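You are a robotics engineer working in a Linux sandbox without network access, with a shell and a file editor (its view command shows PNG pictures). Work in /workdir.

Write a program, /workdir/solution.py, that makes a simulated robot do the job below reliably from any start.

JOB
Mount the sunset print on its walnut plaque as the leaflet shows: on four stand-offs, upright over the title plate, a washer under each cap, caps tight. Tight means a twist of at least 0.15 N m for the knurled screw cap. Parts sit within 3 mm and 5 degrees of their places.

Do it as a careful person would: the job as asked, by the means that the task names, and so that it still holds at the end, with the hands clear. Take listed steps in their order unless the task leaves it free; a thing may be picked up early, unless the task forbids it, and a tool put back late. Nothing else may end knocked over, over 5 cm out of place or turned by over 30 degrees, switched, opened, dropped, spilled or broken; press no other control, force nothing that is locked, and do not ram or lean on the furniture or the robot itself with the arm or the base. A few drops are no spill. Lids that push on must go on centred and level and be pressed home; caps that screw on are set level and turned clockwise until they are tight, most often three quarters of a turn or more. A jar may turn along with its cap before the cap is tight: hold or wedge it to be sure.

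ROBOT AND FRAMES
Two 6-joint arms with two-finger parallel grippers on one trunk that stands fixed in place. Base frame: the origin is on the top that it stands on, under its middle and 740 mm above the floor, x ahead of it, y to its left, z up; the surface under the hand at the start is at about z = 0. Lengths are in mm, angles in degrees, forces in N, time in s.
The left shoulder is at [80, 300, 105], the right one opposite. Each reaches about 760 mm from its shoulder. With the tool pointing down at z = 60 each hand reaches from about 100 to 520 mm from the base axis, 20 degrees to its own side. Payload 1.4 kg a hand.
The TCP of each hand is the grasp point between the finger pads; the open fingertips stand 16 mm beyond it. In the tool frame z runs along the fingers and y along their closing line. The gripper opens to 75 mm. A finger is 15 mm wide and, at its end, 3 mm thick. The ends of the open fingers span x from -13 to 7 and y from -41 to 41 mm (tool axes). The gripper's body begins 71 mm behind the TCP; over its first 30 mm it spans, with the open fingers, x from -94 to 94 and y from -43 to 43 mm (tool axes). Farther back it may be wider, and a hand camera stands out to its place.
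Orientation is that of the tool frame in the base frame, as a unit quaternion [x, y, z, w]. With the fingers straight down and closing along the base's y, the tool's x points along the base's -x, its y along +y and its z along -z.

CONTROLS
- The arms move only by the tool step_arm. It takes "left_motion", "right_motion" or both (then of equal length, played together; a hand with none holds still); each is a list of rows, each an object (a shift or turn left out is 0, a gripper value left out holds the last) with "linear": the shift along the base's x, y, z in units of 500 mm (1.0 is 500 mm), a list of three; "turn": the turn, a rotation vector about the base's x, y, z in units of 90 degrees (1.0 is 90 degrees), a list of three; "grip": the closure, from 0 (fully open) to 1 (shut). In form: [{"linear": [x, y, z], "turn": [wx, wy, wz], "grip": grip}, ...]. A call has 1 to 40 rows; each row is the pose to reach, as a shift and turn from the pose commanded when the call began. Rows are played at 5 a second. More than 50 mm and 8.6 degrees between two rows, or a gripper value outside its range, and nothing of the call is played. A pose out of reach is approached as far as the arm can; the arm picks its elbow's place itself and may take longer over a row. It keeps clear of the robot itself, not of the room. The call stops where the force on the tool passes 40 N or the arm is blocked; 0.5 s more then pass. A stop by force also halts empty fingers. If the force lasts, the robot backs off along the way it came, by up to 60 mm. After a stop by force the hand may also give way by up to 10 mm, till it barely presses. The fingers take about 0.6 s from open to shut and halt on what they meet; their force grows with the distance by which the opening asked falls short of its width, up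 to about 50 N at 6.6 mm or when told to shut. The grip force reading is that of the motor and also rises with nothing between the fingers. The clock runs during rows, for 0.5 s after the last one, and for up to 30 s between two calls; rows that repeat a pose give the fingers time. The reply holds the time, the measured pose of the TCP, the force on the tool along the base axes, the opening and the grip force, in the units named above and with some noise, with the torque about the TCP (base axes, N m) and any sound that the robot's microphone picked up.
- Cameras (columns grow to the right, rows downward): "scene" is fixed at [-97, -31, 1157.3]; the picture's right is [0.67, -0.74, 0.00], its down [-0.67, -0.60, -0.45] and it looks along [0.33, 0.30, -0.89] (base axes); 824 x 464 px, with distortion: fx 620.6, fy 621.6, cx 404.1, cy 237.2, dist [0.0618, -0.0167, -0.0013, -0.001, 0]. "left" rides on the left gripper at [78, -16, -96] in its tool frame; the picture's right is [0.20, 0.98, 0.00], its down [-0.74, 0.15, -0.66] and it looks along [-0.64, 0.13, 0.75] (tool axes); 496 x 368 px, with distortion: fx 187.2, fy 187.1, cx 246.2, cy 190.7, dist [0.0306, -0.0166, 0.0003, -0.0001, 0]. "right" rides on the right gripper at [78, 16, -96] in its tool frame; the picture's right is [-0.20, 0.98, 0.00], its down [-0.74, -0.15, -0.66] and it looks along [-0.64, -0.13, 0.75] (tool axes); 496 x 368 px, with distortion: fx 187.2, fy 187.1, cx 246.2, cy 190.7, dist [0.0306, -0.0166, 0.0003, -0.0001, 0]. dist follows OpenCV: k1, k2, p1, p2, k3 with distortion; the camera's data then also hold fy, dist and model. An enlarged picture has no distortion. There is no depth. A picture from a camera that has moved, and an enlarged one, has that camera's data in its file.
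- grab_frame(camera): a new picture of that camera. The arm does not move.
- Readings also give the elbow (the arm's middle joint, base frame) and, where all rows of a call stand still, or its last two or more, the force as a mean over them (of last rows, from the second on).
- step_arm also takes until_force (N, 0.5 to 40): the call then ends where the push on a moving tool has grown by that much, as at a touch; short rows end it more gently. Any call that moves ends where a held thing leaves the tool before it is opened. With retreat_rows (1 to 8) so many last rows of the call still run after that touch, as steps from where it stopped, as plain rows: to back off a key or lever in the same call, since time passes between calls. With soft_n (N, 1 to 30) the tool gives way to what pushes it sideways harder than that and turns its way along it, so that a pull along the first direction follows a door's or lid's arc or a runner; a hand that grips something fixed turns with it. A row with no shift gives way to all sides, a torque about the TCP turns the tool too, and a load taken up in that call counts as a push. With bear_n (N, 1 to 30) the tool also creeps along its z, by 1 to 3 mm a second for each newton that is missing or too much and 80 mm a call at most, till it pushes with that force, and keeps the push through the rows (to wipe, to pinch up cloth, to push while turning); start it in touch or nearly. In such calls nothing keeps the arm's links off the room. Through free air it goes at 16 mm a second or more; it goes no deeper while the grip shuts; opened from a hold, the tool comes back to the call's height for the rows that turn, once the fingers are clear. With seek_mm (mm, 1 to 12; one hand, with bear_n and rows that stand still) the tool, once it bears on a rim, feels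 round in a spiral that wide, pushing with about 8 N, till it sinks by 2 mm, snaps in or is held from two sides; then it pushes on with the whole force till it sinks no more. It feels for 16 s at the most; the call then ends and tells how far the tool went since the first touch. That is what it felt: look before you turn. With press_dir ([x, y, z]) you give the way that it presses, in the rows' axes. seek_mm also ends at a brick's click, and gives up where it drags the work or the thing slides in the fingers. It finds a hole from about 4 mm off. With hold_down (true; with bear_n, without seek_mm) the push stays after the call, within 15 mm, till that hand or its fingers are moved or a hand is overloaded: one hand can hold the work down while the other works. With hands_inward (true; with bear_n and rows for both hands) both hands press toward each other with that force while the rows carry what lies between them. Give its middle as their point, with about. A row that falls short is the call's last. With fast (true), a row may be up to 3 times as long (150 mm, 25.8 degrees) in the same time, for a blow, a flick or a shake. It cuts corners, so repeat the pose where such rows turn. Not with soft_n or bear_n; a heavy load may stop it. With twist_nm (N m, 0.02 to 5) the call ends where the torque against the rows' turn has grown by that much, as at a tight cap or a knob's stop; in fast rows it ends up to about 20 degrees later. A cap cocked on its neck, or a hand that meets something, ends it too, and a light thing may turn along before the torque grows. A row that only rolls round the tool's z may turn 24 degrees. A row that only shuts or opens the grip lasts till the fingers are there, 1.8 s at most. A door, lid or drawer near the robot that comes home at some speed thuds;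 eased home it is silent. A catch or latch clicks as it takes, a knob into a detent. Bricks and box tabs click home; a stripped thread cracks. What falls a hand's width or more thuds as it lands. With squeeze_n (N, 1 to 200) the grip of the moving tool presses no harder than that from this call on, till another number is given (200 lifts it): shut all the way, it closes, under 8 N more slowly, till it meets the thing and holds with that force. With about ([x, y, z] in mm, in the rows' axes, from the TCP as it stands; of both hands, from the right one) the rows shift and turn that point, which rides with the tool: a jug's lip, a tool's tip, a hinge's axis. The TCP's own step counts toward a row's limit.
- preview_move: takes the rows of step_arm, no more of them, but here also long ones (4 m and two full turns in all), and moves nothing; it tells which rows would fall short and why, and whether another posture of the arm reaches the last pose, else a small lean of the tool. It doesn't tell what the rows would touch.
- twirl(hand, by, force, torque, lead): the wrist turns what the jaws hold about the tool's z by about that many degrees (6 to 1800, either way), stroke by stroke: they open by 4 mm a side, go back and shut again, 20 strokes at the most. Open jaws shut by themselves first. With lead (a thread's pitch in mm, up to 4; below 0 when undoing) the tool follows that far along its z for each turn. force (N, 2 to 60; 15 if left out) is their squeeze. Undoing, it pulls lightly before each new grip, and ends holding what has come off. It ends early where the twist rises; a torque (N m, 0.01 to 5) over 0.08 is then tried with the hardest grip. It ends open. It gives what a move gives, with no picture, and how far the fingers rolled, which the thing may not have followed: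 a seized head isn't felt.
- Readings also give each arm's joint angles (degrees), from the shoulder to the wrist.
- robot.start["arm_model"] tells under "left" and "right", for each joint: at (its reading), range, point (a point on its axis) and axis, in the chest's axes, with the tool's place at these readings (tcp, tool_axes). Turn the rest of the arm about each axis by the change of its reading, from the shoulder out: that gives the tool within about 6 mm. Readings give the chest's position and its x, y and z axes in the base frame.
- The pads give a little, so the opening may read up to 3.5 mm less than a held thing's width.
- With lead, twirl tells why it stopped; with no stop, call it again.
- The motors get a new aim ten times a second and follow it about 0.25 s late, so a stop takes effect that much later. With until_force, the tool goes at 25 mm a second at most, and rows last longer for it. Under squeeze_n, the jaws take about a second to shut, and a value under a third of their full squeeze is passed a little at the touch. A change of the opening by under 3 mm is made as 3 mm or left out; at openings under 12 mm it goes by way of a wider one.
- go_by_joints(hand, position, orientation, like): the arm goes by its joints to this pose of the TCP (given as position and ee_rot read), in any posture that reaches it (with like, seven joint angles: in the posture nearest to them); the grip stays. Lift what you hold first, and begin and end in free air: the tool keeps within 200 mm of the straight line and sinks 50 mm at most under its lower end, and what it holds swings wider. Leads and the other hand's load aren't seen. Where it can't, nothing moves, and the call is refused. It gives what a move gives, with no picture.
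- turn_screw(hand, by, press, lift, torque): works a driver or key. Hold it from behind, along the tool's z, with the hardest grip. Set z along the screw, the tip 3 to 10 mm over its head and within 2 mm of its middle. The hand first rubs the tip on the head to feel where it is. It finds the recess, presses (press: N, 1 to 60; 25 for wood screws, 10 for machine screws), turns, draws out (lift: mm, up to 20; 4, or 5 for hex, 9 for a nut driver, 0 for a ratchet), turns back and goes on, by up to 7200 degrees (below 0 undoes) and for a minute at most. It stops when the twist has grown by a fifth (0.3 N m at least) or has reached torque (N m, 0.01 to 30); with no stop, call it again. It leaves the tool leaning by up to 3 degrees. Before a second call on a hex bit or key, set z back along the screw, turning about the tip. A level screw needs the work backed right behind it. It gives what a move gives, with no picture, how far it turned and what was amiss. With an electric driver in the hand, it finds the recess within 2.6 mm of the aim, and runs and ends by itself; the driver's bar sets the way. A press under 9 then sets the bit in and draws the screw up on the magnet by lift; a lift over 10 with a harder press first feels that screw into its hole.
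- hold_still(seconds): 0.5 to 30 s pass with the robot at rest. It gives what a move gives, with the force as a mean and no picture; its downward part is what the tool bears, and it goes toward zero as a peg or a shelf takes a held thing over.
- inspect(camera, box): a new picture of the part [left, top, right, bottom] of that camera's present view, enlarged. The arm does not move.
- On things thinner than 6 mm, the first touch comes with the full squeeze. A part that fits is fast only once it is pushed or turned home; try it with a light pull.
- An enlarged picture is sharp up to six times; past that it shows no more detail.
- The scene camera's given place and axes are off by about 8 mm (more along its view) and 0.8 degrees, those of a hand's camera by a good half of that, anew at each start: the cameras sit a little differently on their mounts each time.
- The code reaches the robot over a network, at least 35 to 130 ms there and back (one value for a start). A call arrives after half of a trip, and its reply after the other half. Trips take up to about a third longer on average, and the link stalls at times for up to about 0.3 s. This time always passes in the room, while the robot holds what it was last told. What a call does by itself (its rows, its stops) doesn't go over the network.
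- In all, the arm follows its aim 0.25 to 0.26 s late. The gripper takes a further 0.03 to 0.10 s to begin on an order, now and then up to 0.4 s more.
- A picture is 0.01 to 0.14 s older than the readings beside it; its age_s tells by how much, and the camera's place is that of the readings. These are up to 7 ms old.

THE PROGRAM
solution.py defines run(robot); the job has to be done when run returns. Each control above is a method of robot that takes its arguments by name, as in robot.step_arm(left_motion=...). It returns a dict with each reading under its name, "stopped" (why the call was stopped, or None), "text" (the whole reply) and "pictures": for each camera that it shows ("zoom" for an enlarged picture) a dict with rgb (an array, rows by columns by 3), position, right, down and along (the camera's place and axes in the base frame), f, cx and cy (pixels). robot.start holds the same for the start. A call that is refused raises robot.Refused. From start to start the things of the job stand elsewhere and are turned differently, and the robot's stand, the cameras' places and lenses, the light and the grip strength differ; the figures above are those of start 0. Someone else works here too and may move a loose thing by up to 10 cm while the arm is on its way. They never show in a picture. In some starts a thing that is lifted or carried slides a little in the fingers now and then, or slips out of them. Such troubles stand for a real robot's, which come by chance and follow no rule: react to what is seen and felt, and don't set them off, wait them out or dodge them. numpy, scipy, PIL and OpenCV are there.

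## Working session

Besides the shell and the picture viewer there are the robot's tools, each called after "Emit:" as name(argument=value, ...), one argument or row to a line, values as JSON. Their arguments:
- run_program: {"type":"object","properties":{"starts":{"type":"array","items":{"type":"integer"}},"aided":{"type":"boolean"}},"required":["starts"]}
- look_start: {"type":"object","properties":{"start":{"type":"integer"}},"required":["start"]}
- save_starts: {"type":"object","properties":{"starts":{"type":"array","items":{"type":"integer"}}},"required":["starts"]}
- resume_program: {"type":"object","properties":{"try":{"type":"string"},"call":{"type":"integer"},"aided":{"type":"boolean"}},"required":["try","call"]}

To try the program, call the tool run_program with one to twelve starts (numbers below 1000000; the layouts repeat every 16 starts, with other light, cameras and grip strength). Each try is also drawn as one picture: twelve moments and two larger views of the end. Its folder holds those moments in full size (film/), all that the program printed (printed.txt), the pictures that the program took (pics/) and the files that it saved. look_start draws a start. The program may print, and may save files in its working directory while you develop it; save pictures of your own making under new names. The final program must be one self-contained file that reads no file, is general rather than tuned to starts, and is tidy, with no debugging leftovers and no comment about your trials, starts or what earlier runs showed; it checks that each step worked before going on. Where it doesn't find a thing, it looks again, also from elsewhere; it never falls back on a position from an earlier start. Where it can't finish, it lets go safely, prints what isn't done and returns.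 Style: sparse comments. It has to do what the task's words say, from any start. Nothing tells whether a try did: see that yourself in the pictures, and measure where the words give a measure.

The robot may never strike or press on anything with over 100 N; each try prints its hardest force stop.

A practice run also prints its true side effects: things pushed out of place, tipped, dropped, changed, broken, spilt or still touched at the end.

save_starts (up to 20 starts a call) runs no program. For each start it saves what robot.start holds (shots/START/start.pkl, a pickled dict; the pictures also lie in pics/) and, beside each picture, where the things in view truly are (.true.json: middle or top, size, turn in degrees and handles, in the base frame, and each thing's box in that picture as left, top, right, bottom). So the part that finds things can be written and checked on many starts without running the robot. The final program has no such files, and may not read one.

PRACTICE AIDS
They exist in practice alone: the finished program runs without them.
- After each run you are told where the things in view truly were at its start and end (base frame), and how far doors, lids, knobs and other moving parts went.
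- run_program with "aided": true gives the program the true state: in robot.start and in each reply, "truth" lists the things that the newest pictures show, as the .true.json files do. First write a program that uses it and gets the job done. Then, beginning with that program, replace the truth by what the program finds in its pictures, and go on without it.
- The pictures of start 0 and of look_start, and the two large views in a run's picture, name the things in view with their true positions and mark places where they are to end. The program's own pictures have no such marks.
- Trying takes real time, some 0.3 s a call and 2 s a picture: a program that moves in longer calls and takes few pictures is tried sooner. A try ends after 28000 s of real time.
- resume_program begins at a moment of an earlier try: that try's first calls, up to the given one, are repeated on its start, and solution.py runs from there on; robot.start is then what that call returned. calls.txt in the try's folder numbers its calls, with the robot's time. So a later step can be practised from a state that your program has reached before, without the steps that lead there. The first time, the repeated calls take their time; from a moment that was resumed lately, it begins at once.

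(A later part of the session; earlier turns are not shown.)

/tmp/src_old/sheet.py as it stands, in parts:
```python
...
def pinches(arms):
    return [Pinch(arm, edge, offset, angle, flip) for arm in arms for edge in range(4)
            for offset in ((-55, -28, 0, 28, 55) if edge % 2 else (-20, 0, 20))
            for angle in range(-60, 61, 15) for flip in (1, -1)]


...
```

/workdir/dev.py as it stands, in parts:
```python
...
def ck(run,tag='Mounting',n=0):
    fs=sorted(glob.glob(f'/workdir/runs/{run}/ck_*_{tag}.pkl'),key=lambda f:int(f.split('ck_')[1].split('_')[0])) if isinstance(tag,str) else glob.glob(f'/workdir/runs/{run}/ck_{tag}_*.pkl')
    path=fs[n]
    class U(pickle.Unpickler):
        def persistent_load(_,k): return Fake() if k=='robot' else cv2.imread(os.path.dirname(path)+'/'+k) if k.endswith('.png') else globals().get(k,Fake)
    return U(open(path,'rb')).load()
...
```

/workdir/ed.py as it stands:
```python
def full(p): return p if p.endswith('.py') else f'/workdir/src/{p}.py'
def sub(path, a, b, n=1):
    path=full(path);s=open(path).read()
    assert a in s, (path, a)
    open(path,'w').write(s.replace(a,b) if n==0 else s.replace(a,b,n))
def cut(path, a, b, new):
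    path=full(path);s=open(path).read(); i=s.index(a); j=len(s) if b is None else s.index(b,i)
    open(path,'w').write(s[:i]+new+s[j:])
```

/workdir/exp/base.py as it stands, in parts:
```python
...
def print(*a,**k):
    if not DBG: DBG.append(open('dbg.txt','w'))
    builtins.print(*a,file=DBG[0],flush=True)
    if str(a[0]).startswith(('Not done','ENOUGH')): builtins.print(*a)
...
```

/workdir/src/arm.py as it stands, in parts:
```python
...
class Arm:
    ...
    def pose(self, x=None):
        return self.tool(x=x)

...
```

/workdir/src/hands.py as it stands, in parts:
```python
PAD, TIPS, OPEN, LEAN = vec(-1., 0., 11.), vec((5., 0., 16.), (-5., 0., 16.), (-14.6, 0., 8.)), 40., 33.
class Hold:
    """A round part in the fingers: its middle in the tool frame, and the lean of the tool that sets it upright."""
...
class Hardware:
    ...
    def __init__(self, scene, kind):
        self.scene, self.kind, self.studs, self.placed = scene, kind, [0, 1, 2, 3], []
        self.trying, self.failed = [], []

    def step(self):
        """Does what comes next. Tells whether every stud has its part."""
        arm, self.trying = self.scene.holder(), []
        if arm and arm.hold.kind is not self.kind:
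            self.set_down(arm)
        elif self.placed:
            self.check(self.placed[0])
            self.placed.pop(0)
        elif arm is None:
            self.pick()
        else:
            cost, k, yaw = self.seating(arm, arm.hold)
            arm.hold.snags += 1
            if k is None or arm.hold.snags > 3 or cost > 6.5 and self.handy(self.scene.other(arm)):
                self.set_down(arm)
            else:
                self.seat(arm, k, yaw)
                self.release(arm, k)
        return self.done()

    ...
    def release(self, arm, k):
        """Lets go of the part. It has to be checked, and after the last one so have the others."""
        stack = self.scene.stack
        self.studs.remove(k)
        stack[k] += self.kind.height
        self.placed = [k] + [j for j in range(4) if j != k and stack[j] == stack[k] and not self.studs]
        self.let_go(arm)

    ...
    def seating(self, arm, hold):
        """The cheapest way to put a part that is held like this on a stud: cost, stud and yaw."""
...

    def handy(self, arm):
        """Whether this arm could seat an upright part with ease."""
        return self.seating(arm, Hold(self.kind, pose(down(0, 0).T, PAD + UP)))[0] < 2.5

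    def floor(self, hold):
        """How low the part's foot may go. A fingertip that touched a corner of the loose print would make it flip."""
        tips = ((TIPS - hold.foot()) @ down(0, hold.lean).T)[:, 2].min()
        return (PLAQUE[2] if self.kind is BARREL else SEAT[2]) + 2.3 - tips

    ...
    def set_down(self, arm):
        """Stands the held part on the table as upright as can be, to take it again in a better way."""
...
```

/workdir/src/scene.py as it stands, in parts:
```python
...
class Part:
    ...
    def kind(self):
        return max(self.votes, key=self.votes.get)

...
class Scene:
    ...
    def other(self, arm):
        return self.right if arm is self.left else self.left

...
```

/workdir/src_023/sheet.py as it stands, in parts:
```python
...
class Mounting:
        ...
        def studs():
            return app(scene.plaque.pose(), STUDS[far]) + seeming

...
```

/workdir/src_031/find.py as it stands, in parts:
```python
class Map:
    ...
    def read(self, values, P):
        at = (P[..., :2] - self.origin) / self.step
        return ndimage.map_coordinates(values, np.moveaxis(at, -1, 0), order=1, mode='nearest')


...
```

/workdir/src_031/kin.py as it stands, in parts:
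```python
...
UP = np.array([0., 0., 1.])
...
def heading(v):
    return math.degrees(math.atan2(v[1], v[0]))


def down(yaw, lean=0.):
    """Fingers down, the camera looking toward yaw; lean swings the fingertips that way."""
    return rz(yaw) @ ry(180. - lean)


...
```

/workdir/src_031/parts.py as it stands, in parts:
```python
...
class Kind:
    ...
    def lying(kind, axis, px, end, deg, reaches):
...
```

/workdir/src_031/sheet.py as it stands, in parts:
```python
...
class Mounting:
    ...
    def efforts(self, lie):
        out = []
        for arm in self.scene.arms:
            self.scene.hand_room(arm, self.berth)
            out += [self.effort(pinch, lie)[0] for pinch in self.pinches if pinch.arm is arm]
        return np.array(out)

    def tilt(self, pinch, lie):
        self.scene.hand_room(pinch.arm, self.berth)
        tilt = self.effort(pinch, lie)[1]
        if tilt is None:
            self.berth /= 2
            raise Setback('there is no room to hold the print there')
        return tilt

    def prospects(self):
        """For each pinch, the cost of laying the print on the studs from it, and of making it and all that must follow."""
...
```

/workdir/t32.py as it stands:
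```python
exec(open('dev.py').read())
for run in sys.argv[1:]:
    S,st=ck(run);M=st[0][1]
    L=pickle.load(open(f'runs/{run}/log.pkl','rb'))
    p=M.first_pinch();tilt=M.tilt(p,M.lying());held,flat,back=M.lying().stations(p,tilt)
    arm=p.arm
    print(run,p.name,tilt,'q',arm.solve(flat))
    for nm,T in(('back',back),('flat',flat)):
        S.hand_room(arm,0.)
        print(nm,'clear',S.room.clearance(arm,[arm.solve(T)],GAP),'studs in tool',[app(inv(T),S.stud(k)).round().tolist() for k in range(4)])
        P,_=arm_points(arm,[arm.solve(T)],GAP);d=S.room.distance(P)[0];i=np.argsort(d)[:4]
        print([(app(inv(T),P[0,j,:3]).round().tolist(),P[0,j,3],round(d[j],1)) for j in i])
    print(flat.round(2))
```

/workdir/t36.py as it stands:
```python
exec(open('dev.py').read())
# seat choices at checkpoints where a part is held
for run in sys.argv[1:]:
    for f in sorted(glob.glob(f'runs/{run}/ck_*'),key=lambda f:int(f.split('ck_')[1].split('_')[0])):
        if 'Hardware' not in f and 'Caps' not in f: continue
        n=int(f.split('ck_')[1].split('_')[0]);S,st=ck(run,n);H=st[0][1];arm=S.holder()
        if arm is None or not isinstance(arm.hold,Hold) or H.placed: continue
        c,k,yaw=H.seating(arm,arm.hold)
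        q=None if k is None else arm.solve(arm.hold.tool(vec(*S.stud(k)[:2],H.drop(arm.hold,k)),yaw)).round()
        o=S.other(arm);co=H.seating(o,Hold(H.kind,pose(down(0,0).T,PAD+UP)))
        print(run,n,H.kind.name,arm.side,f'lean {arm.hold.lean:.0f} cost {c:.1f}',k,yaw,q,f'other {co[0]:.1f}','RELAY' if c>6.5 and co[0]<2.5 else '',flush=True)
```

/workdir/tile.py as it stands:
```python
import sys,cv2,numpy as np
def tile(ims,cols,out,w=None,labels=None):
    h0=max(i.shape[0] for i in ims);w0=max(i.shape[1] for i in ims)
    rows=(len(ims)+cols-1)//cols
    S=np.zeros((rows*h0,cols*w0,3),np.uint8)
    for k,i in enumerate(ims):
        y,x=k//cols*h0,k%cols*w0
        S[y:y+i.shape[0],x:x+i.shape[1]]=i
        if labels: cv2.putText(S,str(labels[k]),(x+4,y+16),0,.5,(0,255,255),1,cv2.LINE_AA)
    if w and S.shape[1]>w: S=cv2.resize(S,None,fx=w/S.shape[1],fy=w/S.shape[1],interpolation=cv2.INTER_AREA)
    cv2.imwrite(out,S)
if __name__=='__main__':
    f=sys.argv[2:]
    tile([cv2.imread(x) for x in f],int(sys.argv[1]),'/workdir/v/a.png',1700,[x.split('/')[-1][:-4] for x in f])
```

```bash
cd /workdir && sed -i "s#runs/{run}/ck_\*'#runs/{run}/ck_*.pkl'#" t36.py && python3 t36.py 031_start111 031_start130 031_start118 029_start106 2>&1 | grep -v "^  "
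```

```text
031_start111 33 barrel right lean -0 cost 0.2 1 120 [ 64.  30.  85.  63.  -1. -58.] other 0.0 
031_start111 74 barrel right lean -1 cost 0.4 2 150 [ 55.  40.  69.  68.  -1. -97.] other 0.0 
031_start111 142 barrel left lean -12 cost 0.3 3 270 [-32.  14. 108.  63.   7.  60.] other inf 
031_start111 189 barrel left lean -12 cost 0.5 0 255 [-50.  -3. 128.  59.   7.  58.] other inf 
031_start111 192 barrel left lean -38 cost inf None None None other inf 
031_start111 217 barrel left lean 0 cost 0.9 0 300 [-37.  -4. 126.  56.  -3.  26.] other inf 
031_start111 341 washer right lean 0 cost 1.8 1 120 [ 64.  30.  81.  66.   0. -58.] other 1.4 
031_start111 367 washer right lean -0 cost 1.2 2 150 [ 55.  40.  63.  73.  -0. -98.] other 1.4 
031_start111 407 washer right lean -22 cost 5.8 0 315 [ 60.  51.  51.  69.  21. 103.] other 1.4 
031_start111 479 washer right lean -1 cost inf None None None other 1.4 RELAY
031_start111 497 washer left lean -0 cost 0.1 3 270 [-26.   7. 110.  61.  -3.  67.] other inf 
031_start111 548 cap right lean -3 cost 0.2 1 120 [ 65.  33.  76.  71.  -3. -57.] other 0.1 
031_start111 739 cap right lean -5 cost 0.9 2 150 [ 56.  40.  65.  72.  -5. -96.] other 0.1 
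031_start111 845 cap left lean -2 cost 0.1 3 270 [-27.   8. 109.  62.  -1.  66.] other inf 
031_start111 960 cap right lean -15 cost 10.9 0 315 [ 62.  54.  42.  77.  14. 106.] other 0.2 RELAY
031_start111 1191 cap right lean -20 cost 8.5 0 315 [ 61.  52.  48.  72.  19. 104.] other 0.7 RELAY
031_start111 1213 cap right lean -20 cost 2.7 0 300 [40. 42. 66. 66. 19. 98.] other 0.1 
031_start111 1423 cap right lean -19 cost 1.8 0 300 [26. 35. 76. 67. 18. 83.] other 1.8 
031_start111 1443 cap right lean -3 cost 0.1 0 315 [32. 38. 66. 73.  3. 75.] other 1.9 
031_start130 31 barrel right lean 0 cost 0.2 1 120 [ 59.  29.  86.  67.   0. -60.] other 0.1 
031_start130 59 barrel left lean 0 cost 0.1 0 255 [-40.  -2. 123.  55.  -1.  64.] other 1.0 
031_start130 92 barrel left lean -12 cost 0.3 3 255 [-36.  19. 102.  60.  11.  68.] other 1.0 
031_start130 122 barrel right lean 12 cost 0.3 2 105 [ 44.  39.  69.  69.  11. -60.] other 0.5 
031_start130 239 washer left lean 0 cost 0.6 3 270 [-29.  16.  99.  61.  -1.  61.] other 1.6 
031_start130 264 washer right lean -0 cost 1.5 1 120 [ 59.  29.  83.  71.   0. -60.] other 1.5 
031_start130 299 washer right lean 0 cost 1.7 2 150 [  49.   38.   69.   76.    0. -100.] other 1.5 
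031_start130 328 washer right lean -22 cost 7.3 0 180 [  76.   53.   49.   74.  -21. -104.] other 1.5 RELAY
031_start130 418 cap right lean -1 cost 0.2 1 120 [ 59.  29.  81.  72.  -1. -60.] other 0.1 
031_start130 512 cap left lean -4 cost 0.1 3 255 [-31.  15. 100.  62.   2.  73.] other 0.9 
031_start130 614 cap right lean 19 cost 2.4 2 105 [ 41.  35.  73.  66.  17. -62.] other 0.1 
031_start130 729 cap left lean 17 cost 0.8 0 285 [-29. -12. 127.  50. -14.  44.] other inf 
031_start118 32 barrel left lean -0 cost 0.1 2 90 [ 32.  19. 101.  63.  -1. -61.] other inf 
031_start118 65 barrel left lean -0 cost 0.2 1 105 [ 48.   4. 119.  59.  -1. -59.] other inf 
031_start118 90 barrel left lean -0 cost 0.3 0 330 [48. 35. 78. 70. -1. 76.] other inf 
031_start118 119 barrel left lean -12 cost 1.0 3 285 [ 33.  35.  79.  64.  11. 106.] other inf 
031_start118 191 washer left lean 0 cost 1.6 2 90 [ 32.  17. 100.  65.  -1. -60.] other inf 
031_start118 211 washer left lean -0 cost 1.8 0 330 [48. 35. 75. 73. -1. 75.] other inf 
031_start118 236 washer left lean -0 cost 1.6 1 105 [ 48.   4. 116.  63.  -1. -59.] other inf 
031_start118 261 washer left lean -0 cost 2.1 3 285 [ 38.  39.  67.  76.  -1. 111.] other inf 
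031_start118 302 cap left lean -4 cost 0.1 2 105 [ 35.  16. 101.  66.  -5. -72.] other inf 
031_start118 395 cap left lean -4 cost 0.3 1 105 [ 51.   5. 114.  65.  -4. -56.] other inf 
031_start118 482 cap left lean -1 cost 0.4 0 315 [48. 31. 78. 73.  0. 91.] other inf 
031_start118 572 cap left lean -29 cost 4.4 3 285 [ 27.  32.  87.  56.  28. 102.] other inf 
031_start118 720 cap left lean -29 cost 4.6 3 285 [ 27.  33.  86.  57.  27. 102.] other inf 
029_start106 38 barrel left lean 1 cost 0.0 1 75 [  8.  -7. 129.  57.  -1. -63.] other inf 
029_start106 69 barrel left lean 0 cost 0.1 0 330 [ 31.   6. 117.  56.  -2.  64.] other inf 
029_start106 94 barrel left lean -24 cost 2.0 3 300 [11. 28. 95. 64. 21. 73.] other inf 
029_start106 97 barrel left lean -33 cost 4.7 3 300 [ 8. 32. 94. 67. 29. 68.] other inf 
029_start106 179 barrel left lean -35 cost 6.1 2 270 [-25.  26. 104.  65.  30.  64.] other inf 
029_start106 260 barrel left lean -35 cost 6.1 2 270 [-25.  27. 104.  65.  30.  64.] other inf 
029_start106 274 barrel left lean -0 cost 1.1 2 45 [  4.  17. 102.  60.  -1. -37.] other inf 
029_start106 318 barrel left lean -58 cost inf None None None other inf 
029_start106 368 barrel left lean 0 cost 1.8 3 345 [24. 26. 91. 62. -2. 43.] other inf 
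029_start106 477 washer left lean -0 cost 1.3 1 75 [  9.  -8. 127.  60.  -2. -63.] other inf 
029_start106 498 washer left lean -0 cost 1.3 2 75 [  7.  13. 105.  61.  -2. -64.] other inf 
029_start106 517 washer left lean 0 cost 2.0 0 330 [ 31.   5. 115.  59.  -2.  64.] other inf 
029_start106 541 washer left lean -1 cost 2.0 3 315 [22. 22. 94. 64. -1. 71.] other inf 
029_start106 575 cap left lean -4 cost 0.1 1 75 [ 12.  -7. 125.  62.  -6. -59.] other inf 
029_start106 658 cap left lean -56 cost inf None None None other inf 
029_start106 680 cap left lean -2 cost 0.1 0 330 [ 30.   6. 112.  62.  -0.  63.] other inf 
029_start106 772 cap left lean -3 cost 0.2 2 75 [  8.  13. 104.  63.  -4. -63.] other inf 
029_start106 868 cap left lean -4 cost 0.6 3 315 [20. 22. 93. 65.  2. 69.] other inf 
```

```bash
cd /workdir && python3 - <<'E'
from ed import *
sub('hands',"""            if k is None or arm.hold.snags > 3 or cost > 6.5 and self.handy(self.scene.other(arm)):
                self.set_down(arm)
""","""            if k is None or arm.hold.snags > 3 or self.easier(cost - 3.5 - self.regrasps):
                self.regrasps += 1
                self.set_down(arm)
""")
cut('hands',"    def handy(","    def floor(",'''    def easier(self, cost):
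        """Whether one of the arms could seat an upright part for less than this cost."""
        upright = Hold(self.kind, pose(down(0, 0).T, PAD + UP))
        return cost > 0 and any(self.seating(arm, upright)[0] < cost for arm in self.scene.arms)

''')
sub('hands',"        self.trying, self.failed = [], []\n","        self.trying, self.failed, self.regrasps = [], [], 0\n")
sub('hands',"""        stack = self.scene.stack
        self.studs.remove(k)""","""        stack, self.regrasps = self.scene.stack, 0
        self.studs.remove(k)""")
E
sed -i 's/print(run,n,H.kind.name/H.regrasps=0;print(run,n,H.kind.name/; s/'"'RELAY' if c>6.5 and co\[0\]<2.5"'/'"'RELAY' if H.easier(c-3.5)"'/' t36.py
(python3 t36.py 031_start111 031_start130 031_start118 029_start106 029_start100 029_start101 031_start146 2>&1 | grep -E "RELAY|cost [3-9]" > /tmp/a.txt &) ; python3 t1.py 'range(16)' 2>&1 | grep -vE "^      dist|regard" | head -120; cat /tmp/a.txt
```

```text
== 0 [301. 422.] print plan ('l', 1, 0, 0, 1) 4.6
   take tilt 14.0
  onward inf 3.4 3.4 (('r', 2, 0, -15, 1), array([400.,   0., 210.]), -113)
  onward 1.8 4.9 1.8 None
   vantage 4.422113841943157 289.4609315269571
   lay tilt 14.0
   14s
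== 1 [270. 391.] print plan ('l', 1, 0, 0, 1) 5.7
   take tilt 18.0
  onward inf 3.1 3.1 (('r', 2, 0, -15, 1), array([400.,   0., 210.]), -113)
   long 5
  onward 1.5 4.6 1.5 None
   vantage 4.7051390561220625 252.3394956846268
   lay tilt 14.0
   13s
== 2 [316.  91.] print plan ('r', 2, 0, -30, 1) 6.4
   take tilt 24.0
  onward 2.5 3.7 2.5 None
   vantage 3.7213582483947154 346.7200907580705
   lay tilt 18.0
   10s
== 3 [187. 569.] print plan ('l', 2, -20, 0, 1) 9.9
   take tilt 18.0
  onward inf 7.9 7.9 (('r', 3, -28, -30, 1), array([400.,   0., 210.]), 165)
  onward inf 5.6 5.6 (('l', 1, -28, 0, -1), array([280., -60., 210.]), -180)
  onward 2.5 6.4 2.5 None
   vantage inf 884.3077711160968
   lay tilt 18.0
   11s
== 4 [221.  16.] print plan ('r', 2, 0, 0, 1) 5.7
   take tilt 18.0
  onward 4.0 6.1 4.0 None
   vantage 4.710579959791033 343.29832672025617
   lay tilt 18.0
   11s
== 5 [316. 431.] print plan ('l', 1, -28, -15, -1) 7.0
   take tilt 18.0
  onward 3.5 6.3 3.5 None
   vantage 15.791998729266712 781.9881229145475
   lay tilt 18.0
   9s
== 6 [309. 538.] print plan ('l', 1, 0, 30, 1) 2.6
   take tilt 14.0
  onward 0.9 4.4 0.9 None
   vantage inf 880.2500410950596
   lay tilt 10.0
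   6s
== 7 [286. 215.] print plan ('l', 2, -20, -30, -1) 6.0
   take tilt 24.0
  onward inf 1.7 1.7 (('r', 3, -28, 0, 1), array([400., -60., 210.]), 135)
   long 4
  onward 0.1 3.2 0.1 None
   vantage 4.236027259798635 263.38253943548744
   lay tilt 3.0
   14s
== 8 [281. 424.] print plan ('l', 1, -28, 15, 1) 6.4
   take tilt 24.0
  onward inf 2.4 2.4 (('r', 2, 0, 15, 1), array([400.,   0., 210.]), -135)
   long 4
  onward 0.8 3.9 0.8 None
   vantage 3.5243609355527514 274.7065351368135
   lay tilt 10.0
   14s
== 9 [270. 399.] print plan ('l', 2, 0, 15, -1) 6.7
   take tilt 18.0
  onward inf 3.6 3.6 (('r', 0, -20, -30, 1), array([400.,   0., 210.]), 98)
  onward 1.5 4.4 1.5 None
   vantage 5.188958871527344 254.81708679183473
   lay tilt 14.0
   12s
== 10 [315. 381.] print plan ('l', 1, 0, 0, 1) 3.6
   take tilt 6.0
  onward inf 3.1 3.1 (('r', 2, 0, 15, 1), array([400.,   0., 210.]), -142)
   long 5
  onward 1.5 4.6 1.5 None
   vantage 3.7512867722087972 287.54196737615104
   lay tilt 14.0
   11s
== 11 [286. 410.] print plan ('l', 2, -40, 30, -1) 8.7
   take tilt 24.0
  onward inf 3.4 3.6 (('r', 0, 0, 0, 1), array([340.,   0., 210.]), 75)
  onward 1.2 4.2 1.2 None
   vantage 3.673442708125986 272.715895084956
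   lay tilt 6.0
   12s
== 12 [280. 421.] print plan ('l', 1, 0, 15, 1) 7.1
   take tilt 24.0
  onward inf 3.1 3.1 (('r', 2, 20, 15, 1), array([400.,   0., 210.]), -135)
  onward 1.4 4.3 1.4 None
   vantage 3.563812261147123 271.6344575645224
   lay tilt 6.0
   11s
== 13 [322. 105.] print plan ('l', 1, 55, 0, 1) 5.9
   take tilt 14.0
  onward inf 3.6 3.6 (('r', 2, 0, -30, 1), array([400.,   0., 210.]), -105)
  onward 1.5 5.0 1.5 None
   vantage 4.32727329667211 342.90019176179027
   lay tilt 14.0
   13s
== 14 [305. 537.] print plan ('l', 1, 0, 15, 1) 7.3
   take tilt 10.0
  onward inf 5.8 5.8 (('r', 3, -28, -15, 1), array([280.,   0., 210.]), -180)
  onward inf 3.3 3.3 (('l', 2, 0, 15, 1), array([400.,   0., 210.]), 120)
  onward 1.5 4.6 1.5 None
   vantage inf 878.582089459191
   lay tilt 10.0
   9s
== 15 [292. 112.] print plan ('r', 2, -40, -30, 1) 11.8
   take tilt 30.0
  onward inf 4.7 4.7 (('l', 1, 0, -15, 1), array([340.,   0., 210.]), -98)
   long 4
  onward inf 3.1 3.1 (('r', 2, 0, -15, 1), array([400.,   0., 210.]), -120)
  onward 1.5 4.6 1.5 None
   vantage 3.833473146226743 316.2870066060879
   lay tilt 14.0
   17s
031_start111 192 barrel left lean -38 cost inf None None None other inf RELAY
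031_start111 407 washer right lean -22 cost 5.8 0 315 [ 60.  51.  51.  69.  21. 103.] other 1.4 RELAY
031_start111 479 washer right lean -1 cost inf None None None other 1.4 RELAY
031_start111 960 cap right lean -15 cost 10.9 0 315 [ 62.  54.  42.  77.  14. 106.] other 0.2 RELAY
031_start111 1191 cap right lean -20 cost 8.5 0 315 [ 61.  52.  48.  72.  19. 104.] other 0.7 RELAY
031_start130 328 washer right lean -22 cost 7.3 0 180 [  76.   53.   49.   74.  -21. -104.] other 1.5 RELAY
031_start118 572 cap left lean -29 cost 4.4 3 285 [ 27.  32.  87.  56.  28. 102.] other inf 
031_start118 720 cap left lean -29 cost 4.6 3 285 [ 27.  33.  86.  57.  27. 102.] other inf 
029_start106 97 barrel left lean -33 cost 4.7 3 300 [ 8. 32. 94. 67. 29. 68.] other inf RELAY
029_start106 179 barrel left lean -35 cost 6.1 2 270 [-25.  26. 104.  65.  30.  64.] other inf RELAY
029_start106 260 barrel left lean -35 cost 6.1 2 270 [-25.  27. 104.  65.  30.  64.] other inf RELAY
029_start106 318 barrel left lean -58 cost inf None None None other inf RELAY
029_start106 658 cap left lean -56 cost inf None None None other inf RELAY
029_start101 325 washer left lean 7 cost 3.2 2 105 [ 33.  30.  81.  71.   6. -73.] other inf 
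031_start146 318 washer right lean -22 cost 7.8 0 180 [  76.   53.   49.   75.  -21. -104.] other 1.5 RELAY
```

```bash
cd /workdir && sed -n 1,148p src/sheet.py
```

```text
DEPTH, GAP, TILTS, STEEP = 17., 22., (3., 6., 10., 14., 18., 24., 30.), 12.
SHEET = vec(*((x, y, z) for x in np.linspace(-1, 1, 7) * PRINT[0] for y in np.linspace(-1, 1, 5) * PRINT[1] for z in (-1, 0)))
FACE = vec(*((x, 0., z) for z in range(16, -30, -3) for x in np.linspace(.75 * (z - 25), 7, 6)))
PALM = vec(*((x, 0., -64.) for x in range(-96, 12, 8)), (55., 0., -90.), (85., 0., -80.))


class Pinch:
    """A way to hold the print by its faces. T is the tool's pose in the print's frame; away takes the fingers off it."""

    def __init__(self, arm, edge, offset, angle, flip):
        E, z, y = pose(rz(90 * edge)), rz(angle) @ vec(1, 0, 0), UP * flip
        tip = vec(DEPTH - PRINT[edge % 2], offset, -.5)
        self.arm, self.T, self.spot = arm, E @ pose(np.c_[np.cross(y, z), y, z], tip - 16 * z), app(E, tip - 8 * z)
        self.away = next(-d * E[:3, 0] for d in range(27, 200, 3)
                         if not within(app(self.T, np.r_[FACE, PALM]) - d * E[:3, 0], PRINT, 9).any())
        self.fits = np.linalg.norm(self.away) < 40 and not within(app(self.T, PALM), PRINT, 8).any()
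        self.cost, self.snags = (angle / 50) ** 2 + (offset / 70) ** 2 + .7 * (flip != arm.chain.sign), 0
        self.name = arm.side[0], edge, offset, angle, int(flip * arm.chain.sign)  #D


class Sheet(Thing):
    """The print as it rides on a carrier, an arm or the plaque. The belief keeps how it has shifted about a pivot."""
    weight, top = 2., 60.

    def __init__(self, at, carrier, T, pivot, sigma):
        self.belief, self.model, self.at, self.uses = carrier.belief, print_model, at, np.r_[at, carrier.at]
        self.carrier, self.T, self.pivot = carrier, T, pivot
        self.belief.reset(at, np.zeros(6), sigma)

    def held(self, x=None):
        return self.T @ moved(pose(p=self.pivot), (self.belief.x if x is None else x)[self.at]) @ pose(p=-self.pivot)

    def pose(self, x=None):
        return self.carrier.pose(x) @ self.held(x)

    def points(self):
        return app(self.held(), SHEET)

    def locate(self, view, guesses=()):
        """Learns from this picture, also trying these poses of the print. Tells whether it was found."""
        fit = max((self.measure(view, None, P) for P in (None, *guesses)), key=lambda fit: fit.hits() * fit.share())
        print(f'      sheet {fit.share():.2f} {fit.hits()}', gap(fit.T, self.pose()))  #D
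        return self.accept(fit)


class Lie:
    """The print at P on a support of some size, over whose far edge it tips when lifted at a spot."""

    def __init__(self, P, support=None, size=HOLES[2]):
        self.P, self.support, self.size = P, P if support is None else support, size

    def hinge(self, spot):
        """That edge, as a pose with x away from the spot; None if the print would tip over a corner."""
        middle = app(inv(self.support), self.P[:3, 3])
        way = (middle - app(inv(self.support) @ self.P, spot))[:2]
        reach = (np.sign(way) * self.size[:2] - middle[:2]) / (way + 1e-9)
        k = int(np.where(reach > 0, reach, np.inf).argmin())
        if abs(middle[:2] + way * reach[k])[1 - k] > self.size[1 - k] - 8:
            return None
        return self.support @ pose(rz(90 * k + 180 * (way[k] < 0))) @ pose(p=(self.size[k], 0, middle[2] - 1))

    def tool(self, pinch, tilt, lift=90., T=None):
        """The pose of a tool that holds the print, tipped by tilt, as T; or its edge, with the print tipped only by lift."""
        H = self.hinge(pinch.spot)
        held, now = (H @ pose(ry(a)) @ inv(H) @ self.P for a in (tilt, min(lift, tilt)))
        return shifted(held @ (pinch.T if T is None else T), app(now, pinch.spot) - app(held, pinch.spot))

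    def stations(self, pinch, tilt, T=None):
        """Tool poses: holding the tipped print, round the edge of the lying one, and drawn back from that."""
        flat = self.tool(pinch, tilt, 0., T)
        return self.tool(pinch, tilt, T=T), flat, shifted(flat, self.P[:3, :3] @ pinch.away)

    def play(self, tool):
        """How far the open fingers stay from the print's faces."""
        T = inv(self.P) @ tool
        sides = [(app(T, FACE + (0, s * GAP / 2, 0)) + .5 * UP) * (1, 1, s * np.sign(T[2, 1])) for s in (-1, 1)]
        return min(P[within(P, PRINT, 3), 2].min(initial=9.) for P in sides)


class Push:
    """A way to shove the print on the tips of the studs: the back of a finger meets its rim as the gripper opens."""
    NARROW, BACK, SPREAD = 14., vec(-2., 2.8, 10.), np.linalg.norm(HOLES[0])

    def __init__(self, edge, place):
        self.way = rz(90 * edge)[:, 0]
        self.spot = rz(90 * edge) @ vec(-PRINT[edge % 2], place * PRINT[1 - edge % 2], -.5)
        twist = np.linalg.pinv(np.c_[np.eye(2), np.cross(UP, self.spot)[:2] / self.SPREAD]) @ self.way[:2]
        self.shifts = twist[:2] + twist[2] * np.cross(UP, HOLES)[:, :2] / self.SPREAD
        self.name = edge, round(float(place), 2)  #D

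    def reach(self, misses):
        """How far to push so that the holes miss their studs least, and by how much that lessens the misses."""
        misses = misses[:, :2]
        d = max(0., -(misses * self.shifts).sum() / (self.shifts ** 2).sum())
        return d, (np.linalg.norm(misses) - np.linalg.norm(misses + d * self.shifts)) / 2

    def tool(self, P, hand, lean):
        """The pose from which to push; hand tells which finger does it."""
        R = down(heading(P[:3, :3] @ self.way) - 90 * hand, lean)
        return pose(R, app(P, self.spot) - R @ ((self.BACK + (0., self.NARROW / 2 + 5., 0.)) * (1, hand, 1)))

    def opening(self, P, tool):
        """The opening at which the finger meets the rim."""
        return 2 * (abs(app(inv(tool) @ P, self.spot)[1]) - self.BACK[1])


class Mounting:
    """Brings the print from its rest onto the studs, if need be from hand to hand."""
    SLIP, WIDE, TIPS, FALL = vec(6., 6., .5, 1.5, 1.5, 3.), 38., STUDS[0, 2] + 1., SEAT[2] - STUDS[0, 2] - 1.
    THREADINGS = vec((0, 0, 0, 0), (1, 1, 1, 1), *(np.roll((1, 1, 0, 0), k) for k in range(4)))

    def __init__(self, scene):
        self.scene, self.at = scene, scene.belief.add(np.zeros(6), np.ones(6))
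        self.pinch, self.retreat, self.perched, self.lost = None, None, None, False
        self.berth, self.searches, self.empty = 5., 0, {}
        self.pinches = [pinch for arm in scene.arms for edge in range(4)
                        for offset in ((-55, -28, 0, 28, 55) if edge % 2 else (-40, -20, 0, 20, 40)) for angle in range(-60, 61, 15)
                        for flip in (1, -1) if (pinch := Pinch(arm, edge, offset, angle, flip)).fits]
        self.pushes = [Push(edge, place) for edge in range(4) for place in np.linspace(-.84, .84, 7)]
        fists = np.array([app(pinch.T, FIST[:, :3]) for pinch in self.pinches])
        sides, bearings = np.array([(pinch.arm.chain.sign, heading(pinch.T[:3, 2])) for pinch in self.pinches]).T
        apart = np.array([(np.linalg.norm(fists[:, :, None] - fist, axis=-1) - FIST[:, 3:] - FIST[:, 3]).min((1, 2)) for fist in fists])
        skew = np.abs(wrap((bearings - bearings[:, None]) * sides - 100))
        cost = 1.5 + (np.maximum(skew - 25, 0) / 30) ** 2 + (np.maximum(35 - apart, 0) / 20) ** 2
        self.passing = np.where((sides != sides[:, None]) & (apart > 10) & (skew < 66), cost, np.inf)

    def step(self):
        """Does what comes next. Tells whether the print is mounted."""
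        arm = self.scene.holder()
        if self.scene.mounted:
            return True
        if self.lost:
            self.find()
        elif self.perched:
            self.nudge()
        elif arm is None:
            self.take()
        else:
            meeting = self.next_meeting()
            self.hand_over(*meeting) if meeting else self.lay(arm)
        return False

    def holds(self, arm):
        """The print is too thin to show in the opening, but the motor presses harder on it than on nothing."""
        return arm.squeeze > 1.15 * self.empty[arm]
```

```bash
cd /workdir && sed -n 166,384p src/sheet.py; python3 t32.py 031_start111 031_start127 031_start143 2>&1 | grep -v "^ *\[\[\|^ \["
```

```text
            lie = min(lies, key=lambda lie: self.effort(self.pinch, lie)[0])
            self.lower(arm, lie, self.carry(arm, lie))

    def on_studs(self):
        return Lie(self.scene.plaque.pose() @ pose(p=vec(*SEAT[:2], self.TIPS - 2.)))

    def lying(self):
        scene = self.scene
        return Lie(scene.print.pose(), scene.rest, REST) if scene.stray is None else Lie(scene.stray)

    def effort(self, pinch, lie):
        """The cost of making or giving up this pinch, and the tilt that it takes."""
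        best, arm = (np.inf, None), pinch.arm
        if lie.hinge(pinch.spot) is None or np.linalg.norm(app(lie.P @ pinch.T, Chain.HAND) - arm.chain.base) > 620:
            return best
        for tilt in TILTS:
            if (cost := (tilt / 14) ** 2) < best[0]:
                held, flat, back = lie.stations(pinch, tilt)
                tools = flat, back, held, moved(flat, gap(back, flat) / 2), shifted(held, 25 * UP), shifted(back, 25 * UP)
                if (cost := cost + self.scene.strain(arm, tools, GAP, 2.5)) < best[0]:
                    cost += (max(0., 6 - lie.play(flat)) / 1.5) ** 2 + (max(0., abs(arm.solve(held)[4]) - 60) / 20) ** 2
                    best = min(best, (cost, tilt), key=lambda b: b[0])
        return best

    def efforts(self, lie):
        out = []
        for arm in self.scene.arms:
            self.scene.hand_room(arm, self.berth)
            out += [self.effort(pinch, lie)[0] for pinch in self.pinches if pinch.arm is arm]
        return np.array(out)

    def tilt(self, pinch, lie):
        self.scene.hand_room(pinch.arm, self.berth)
        tilt = self.effort(pinch, lie)[1]
        if tilt is None:
            self.berth /= 2
            raise Setback('there is no room to hold the print there')
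        return tilt

    def prospects(self):
        """For each pinch, the cost of laying the print on the studs from it, and of making it and all that must follow."""
        own, snags = np.array([(pinch.cost, pinch.snags) for pinch in self.pinches]).T
        end = 1.5 * self.efforts(self.on_studs()) + 2 * snags
        whole = own + 2 * snags + end
        for _ in range(3):
            whole = own + 2 * snags + np.minimum(end, (self.passing + whole).min(1))
        return end, whole

    def first_pinch(self):
        costs = self.efforts(self.lying()) + self.prospects()[1]
        print('print plan', self.pinches[costs.argmin()].name, f'{costs.min():.1f}')  #D
        if not np.isfinite(costs.min()):
            self.berth /= 2
            raise Setback('the print cannot be grasped where it lies')
        return self.pinches[costs.argmin()]

    def next_meeting(self):
        """The other hand's pinch and the print's pose for a hand-over; None if the print is better laid down as it is held."""
        (end, whole), now = self.prospects(), self.pinches.index(self.pinch)
        onward, best = self.passing[now] + whole, (end[now], None)
        for k in np.argsort(onward)[:40]:
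            if onward[k] < best[0]:
                cost, P = self.meeting(self.pinches[k])
                best = min(best, (onward[k] + max(0., cost - 2.), (self.pinches[k], P)), key=lambda b: b[0])
        print('  onward', f'{end[now]:.1f} {onward.min():.1f} {best[0]:.1f}', best[1] and (best[1][0].name, best[1][1][:3, 3], round(heading(best[1][1][:3, 0]))))  #D
        return best[1]

    def meeting(self, taking):
        """The best place to hold the print level for this pinch of the other hand, with its cost."""
        scene, pair, places, best = self.scene, (self.pinch, taking), [], (np.inf, None)
        grips, between = (inv(self.pinch.arm.hold.held()), taking.T), heading(self.pinch.T[:3, 2] + taking.T[:3, 2])
        for x, y, z, yaw in itertools.product(range(220, 461, 60), range(-180, 181, 60), (130, 210), range(-45, 46, 15)):
            P = pose(rz(yaw - between), (x, y, z))
            qs = [pinch.arm.solve(P @ T) for pinch, T in zip(pair, grips)]
            room = [pinch.arm.chain.room(q) for pinch, q in zip(pair, qs)]
            if min(room) > 6:
                places.append((sum((max(0., abs(q[4]) - 45) / 25) ** 2 + (max(0., 18 - r) / 12) ** 2 for q, r in zip(qs, room))
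                               + abs(y) / 400 + (x + z) / 600, P, qs))
        for cost, P, qs in sorted(places, key=lambda place: place[0]):
            for pinch, T, other, q in zip(pair, grips, pair[::-1], qs[::-1]):
                if cost < best[0]:
                    scene.hand_room(pinch.arm)
                    cost += np.inf if scene.room.distance(np.pad(app(P, SHEET), ((0, 0), (0, 1)))).min() < 35 else 0.
                    scene.room.balls = arm_balls(other.arm, q)
                    cost += scene.strain(pinch.arm, [P @ shifted(T, n * pinch.away) for n in (0, 1, 2)], self.WIDE, 6.)
            best = min(best, (cost, P), key=lambda b: b[0])
        return best

    def confirm(self, arm):
        """Looks whether the print lies as believed. If not, its rest may have been moved with it."""
        scene, before = self.scene, self.scene.print.pose()
        wide, far = arm.look(), scene.overhead.zoom(before[:3, 3], 420)
        fits = [scene.print.watch(view) for view in (far, wide)]
        print('  print seen', [fit and (round(fit.share(), 2), int(fit.hits())) for fit in fits], gap(scene.print.pose(), before))  #D
        if not any(fits):
            self.lost = not scene.print.find([scene.overhead.look(), wide])
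            scene.rest = scene.print.pose() @ inv(before) @ scene.rest
            raise Setback('the print is not where it was')

    def ready(self, arm, T, width):
        """Goes to this pose, and feels there what it is to hold nothing."""
        self.scene.travel(arm, leaning(arm, T), width)
        arm.grip(0., 7, squeeze_n=200)
        self.empty[arm] = arm.squeeze
        arm.grip(width, 3)

    def shut(self, pinch):
        arm = pinch.arm
        arm.grip(0., 7)
        print(f'  shut {arm.width:.1f} {arm.squeeze:.0f}/{self.empty[arm]:.0f}', arm.aim - arm.q, arm.force)  #D
        if not self.holds(arm):
            raise Setback('the fingers missed the print')
        arm.hold, self.pinch, self.retreat = Sheet(self.at, arm, inv(pinch.T), pinch.spot, self.SLIP), pinch, None
        pinch.snags -= 1

    def take(self):
        scene, pinch = self.scene, self.first_pinch()
        arm, tilt = pinch.arm, self.tilt(pinch, self.lying())
        pinch.snags += .5
        scene.park(scene.other(arm))
        self.ready(arm, shifted(self.lying().stations(pinch, tilt)[2], 45 * UP), GAP)
        if scene.stray is None:
            self.confirm(arm)
        held, flat, back = self.lying().stations(pinch, tilt)
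        lifted = [self.lying().tool(pinch, tilt, lift) for lift in np.arange(STEEP, 31., 6.)]
        pinch.snags += .5
        self.retreat = arm, GAP, None, back
        for T in back, flat:
            arm.slide(T, within=2.)
            print('  off', gap(arm.tool(), T)[:3])  #D
            if math.dist(arm.tool()[:3, 3], T[:3, 3]) > 4.5:
                raise Setback('the hand is held back')
        self.retreat = arm, GAP, flat, back
        arm.slide(lifted[0], within=3.)
        self.shut(pinch)
        scene.stray, scene.things = None, [thing for thing in scene.things if thing is not scene.print]
        arm.follow([q for a, b in zip(lifted, lifted[1:] + [shifted(held, 30 * UP)]) for q in arm.straight(b, a) or [None]], 12.)
        self.feel(arm)

    def feel(self, arm):
        if not self.holds(arm):
            raise Setback('the print has left the fingers')

    def measure(self, arm):
        """Has the other hand's camera find how the print sits in the fingers. Tells whether it also saw the plaque."""
        scene, sheet, seen = self.scene, arm.hold, False
        self.feel(arm)
        for doubts in (.3, 1.5, 1.5):
            try:
                view = scene.regard([scene.other(arm)], app(sheet.pose(), SHEET), 280.).zoom(sheet.pose()[:3, 3], 420)
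            except Blind:
                break
            view = view.covered(arm_hulls(arm, arm.q, arm.width))
            scene.belief.loosen(self.at, doubts * self.SLIP)
            seen = self.follow_plaque(view, sheet, 15.)
            found = sheet.locate(view, [sheet.pose() @ pose(rz(turn), sheet.pivot) @ pose(p=-sheet.pivot) for turn in (6, -6, 13, -13, 24, -24)])
            arm.robot.stash('sheet', view, P=sheet.pose(), plaque=scene.plaque.pose(), stack=list(scene.stack))  #D
            print('    sheet', found, sheet.belief.x[self.at])  #D
            if found:
                break
        return seen

    def follow_plaque(self, view, sheet, margin):
        """Learns where the plaque is from what the print leaves to be seen of it. Tells whether that was enough."""
        scene = self.scene
        before = scene.plaque.pose()  #D
        scene.belief.loosen(scene.plaque.at, NUDGE)
        fit = scene.follow(scene.plaque, view.covered([app(sheet.pose(), SHEET * (1 + margin / PRINT * (1, 1, 0)))]))
        print('    plaque', fit and (round(fit.share(), 2), int(fit.hits())), gap(scene.plaque.pose(), before))  #D
        return fit is not None

    def hand_over(self, taking, P):
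        scene, giving = self.scene, self.pinch
        giver, taker = giving.arm, taking.arm
        taking.snags += 1
        scene.park(taker)
        scene.travel(giver, giver.solve(P @ inv(giver.hold.held())))
        self.measure(giver)
        flat, back = (giver.hold.pose() @ shifted(taking.T, n * taking.away) for n in (0, 2))
        self.ready(taker, back, self.WIDE)
        self.retreat = taker, self.WIDE, None, back
        taker.slide(flat, within=2.)
        away = giver.hold.pose()[:3, :3] @ giving.away
        self.shut(taking)
        self.retreat = giver, self.WIDE, None, shifted(giver.tool(), 2 * away)
        self.withdraw()
        scene.park(giver)
        self.feel(taker)

    def withdraw(self):
        """Opens the fingers that are round the print's edge and takes them away."""
        (arm, width, flat, back), self.retreat = self.retreat, None
        arm.hold = None
        arm.grip(width, 3)
        if flat is not None:
            arm.slide(flat, 5., within=2.5)
        arm.slide(back, 8.)
        arm.rise(45., 20.)

    def carry(self, arm, lie, swing=0.):
        """Takes the print over the place where it is to lie, or aside of that by a swing of the arm. Gives its tilt."""
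        tilt = self.tilt(self.pinch, lie)
        T = lie.tool(self.pinch, tilt, T=inv(arm.hold.held()))
        goals = (arm.solve(shifted(T, h * UP)) for h in (35, 25, 15))
        self.scene.travel(arm, next((q + swing * np.eye(6)[0] for q in goals if arm.chain.room(q) > 1), None))
        return tilt

    def lower(self, arm, lie, tilt):
        """Lays the print down. The fingers stay shut while it is so steep that it would slide."""
        T = inv(arm.hold.held())
        held, flat, back = lie.stations(self.pinch, tilt, T)
        arm.slide(shifted(held, 9 * UP), within=1.5)
        for lift in np.arange(max(tilt, STEEP), STEEP - 1, -6.):
            arm.slide(lie.tool(self.pinch, tilt, lift, T), 6.)
        self.retreat, self.scene.stray, self.lost = (arm, GAP, flat, back), lie.P, True
        self.withdraw()

    def lay(self, arm):
        """Lays the print on the tips of the studs, its holes as near to them as can be."""
print plan ('l', 0, -40, -60, -1) inf
Traceback (most recent call last):
  File "/workdir/t32.py", line 5, in <module>
    p=M.first_pinch();tilt=M.tilt(p,M.lying());held,flat,back=M.lying().stations(p,tilt)
  File "/workdir/src/sheet.py", line 219, in first_pinch
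    raise Setback('the print cannot be grasped where it lies')
Setback: the print cannot be grasped where it lies
```

```bash
cd /workdir && cat > t37.py <<'E'
exec(open('dev.py').read())
for run in sys.argv[1:]:
    S,st=ck(run);M=st[0][1]
    print(run,'plaque',S.plaque.pose()[:2,3].round(),round(heading(S.plaque.pose()[:3,0])),'print',S.print.pose()[:2,3].round(),round(heading(S.print.pose()[:3,0])),'parts',[(p.kind.name[0],*p.middle[:2].round()) for p in S.parts])
    for berth in (5.,2.5,1.25,0):
        M.berth=berth
        e=M.efforts(M.lying());w=M.prospects()[1];c=e+w
        print(' berth',berth,[(M.pinches[i].name,round(e[i],1),round(w[i],1),M.tilt(M.pinches[i],M.lying())) for i in np.argsort(c)[:6] if np.isfinite(c[i])], 'take-able',np.isfinite(e).sum())
E
python3 t37.py 031_start111 031_start127 031_start143 023_start31 | sed 's/np.float64//g'; ls runs/031_start111/pics | head -3
```

```text
031_start111 plaque [292. 112.] -80 print [245. 374.] -83 parts [('c', (458.0), (-133.0)), ('c', (471.0), (-234.0)), ('w', (269.0), (-284.0)), ('w', (268.0), (-213.0)), ('w', (268.0), (-161.0)), ('w', (268.0), (-109.0)), ('c', (197.0), (-193.0)), ('c', (245.0), (-355.0)), ('w', (269.0), (-265.0))]
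 berth 5.0 [] take-able 0
 berth 2.5 [(('r', 2, 40, -15, -1), (3.6), (5.8), 24.0)] take-able 1
 berth 1.25 [(('r', 2, 40, -15, -1), (3.2), (5.8), 24.0)] take-able 1
 berth 0 [(('r', 2, 40, -15, -1), (3.0), (5.8), 24.0)] take-able 1
031_start127 plaque [291. 112.] -80 print [244. 375.] -83 parts [('c', (459.0), (-132.0)), ('c', (472.0), (-233.0)), ('w', (268.0), (-161.0)), ('w', (268.0), (-109.0)), ('w', (269.0), (-285.0)), ('w', (268.0), (-214.0)), ('c', (197.0), (-193.0)), ('c', (245.0), (-354.0)), ('w', (268.0), (-266.0))]
 berth 5.0 [] take-able 0
 berth 2.5 [] take-able 0
 berth 1.25 [(('r', 2, 40, -15, -1), (3.8), (5.8), 24.0)] take-able 1
 berth 0 [(('r', 2, 40, -15, -1), (3.3), (5.8), 24.0)] take-able 1
031_start143 plaque [292. 112.] -80 print [245. 374.] -83 parts [('c', (460.0), (-131.0)), ('c', (472.0), (-232.0)), ('w', (272.0), (-285.0)), ('w', (268.0), (-213.0)), ('w', (269.0), (-160.0)), ('w', (268.0), (-108.0)), ('c', (197.0), (-192.0)), ('c', (246.0), (-354.0)), ('w', (270.0), (-265.0))]
 berth 5.0 [] take-able 0
 berth 2.5 [] take-able 0
 berth 1.25 [(('r', 2, 40, -15, -1), (3.7), (5.8), 24.0)] take-able 1
 berth 0 [(('r', 2, 40, -15, -1), (3.3), (5.8), 24.0)] take-able 1
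023_start31 plaque [292. 112.] -80 print [245. 375.] -83 parts [('c', (457.0), (-132.0)), ('c', (472.0), (-233.0)), ('w', (269.0), (-267.0)), ('w', (269.0), (-215.0)), ('w', (268.0), (-160.0)), ('w', (268.0), (-108.0)), ('c', (196.0), (-192.0)), ('c', (245.0), (-354.0))]
000_left.json
000_left.png
000_right.jsonTraceback (most recent call last):
  File "/workdir/t37.py", line 7, in <module>
    e=M.efforts(M.lying());w=M.prospects()[1];c=e+w
                ~~~~~~~^^
  File "/workdir/src/sheet.py", line 174, in lying
    return Lie(scene.print.pose(), scene.rest, REST) if scene.stray is None else Lie(scene.stray)
                                                        ^^^^^^^^^^^
AttributeError: 'Scene' object has no attribute 'stray'. Did you mean: 'strain'?
```

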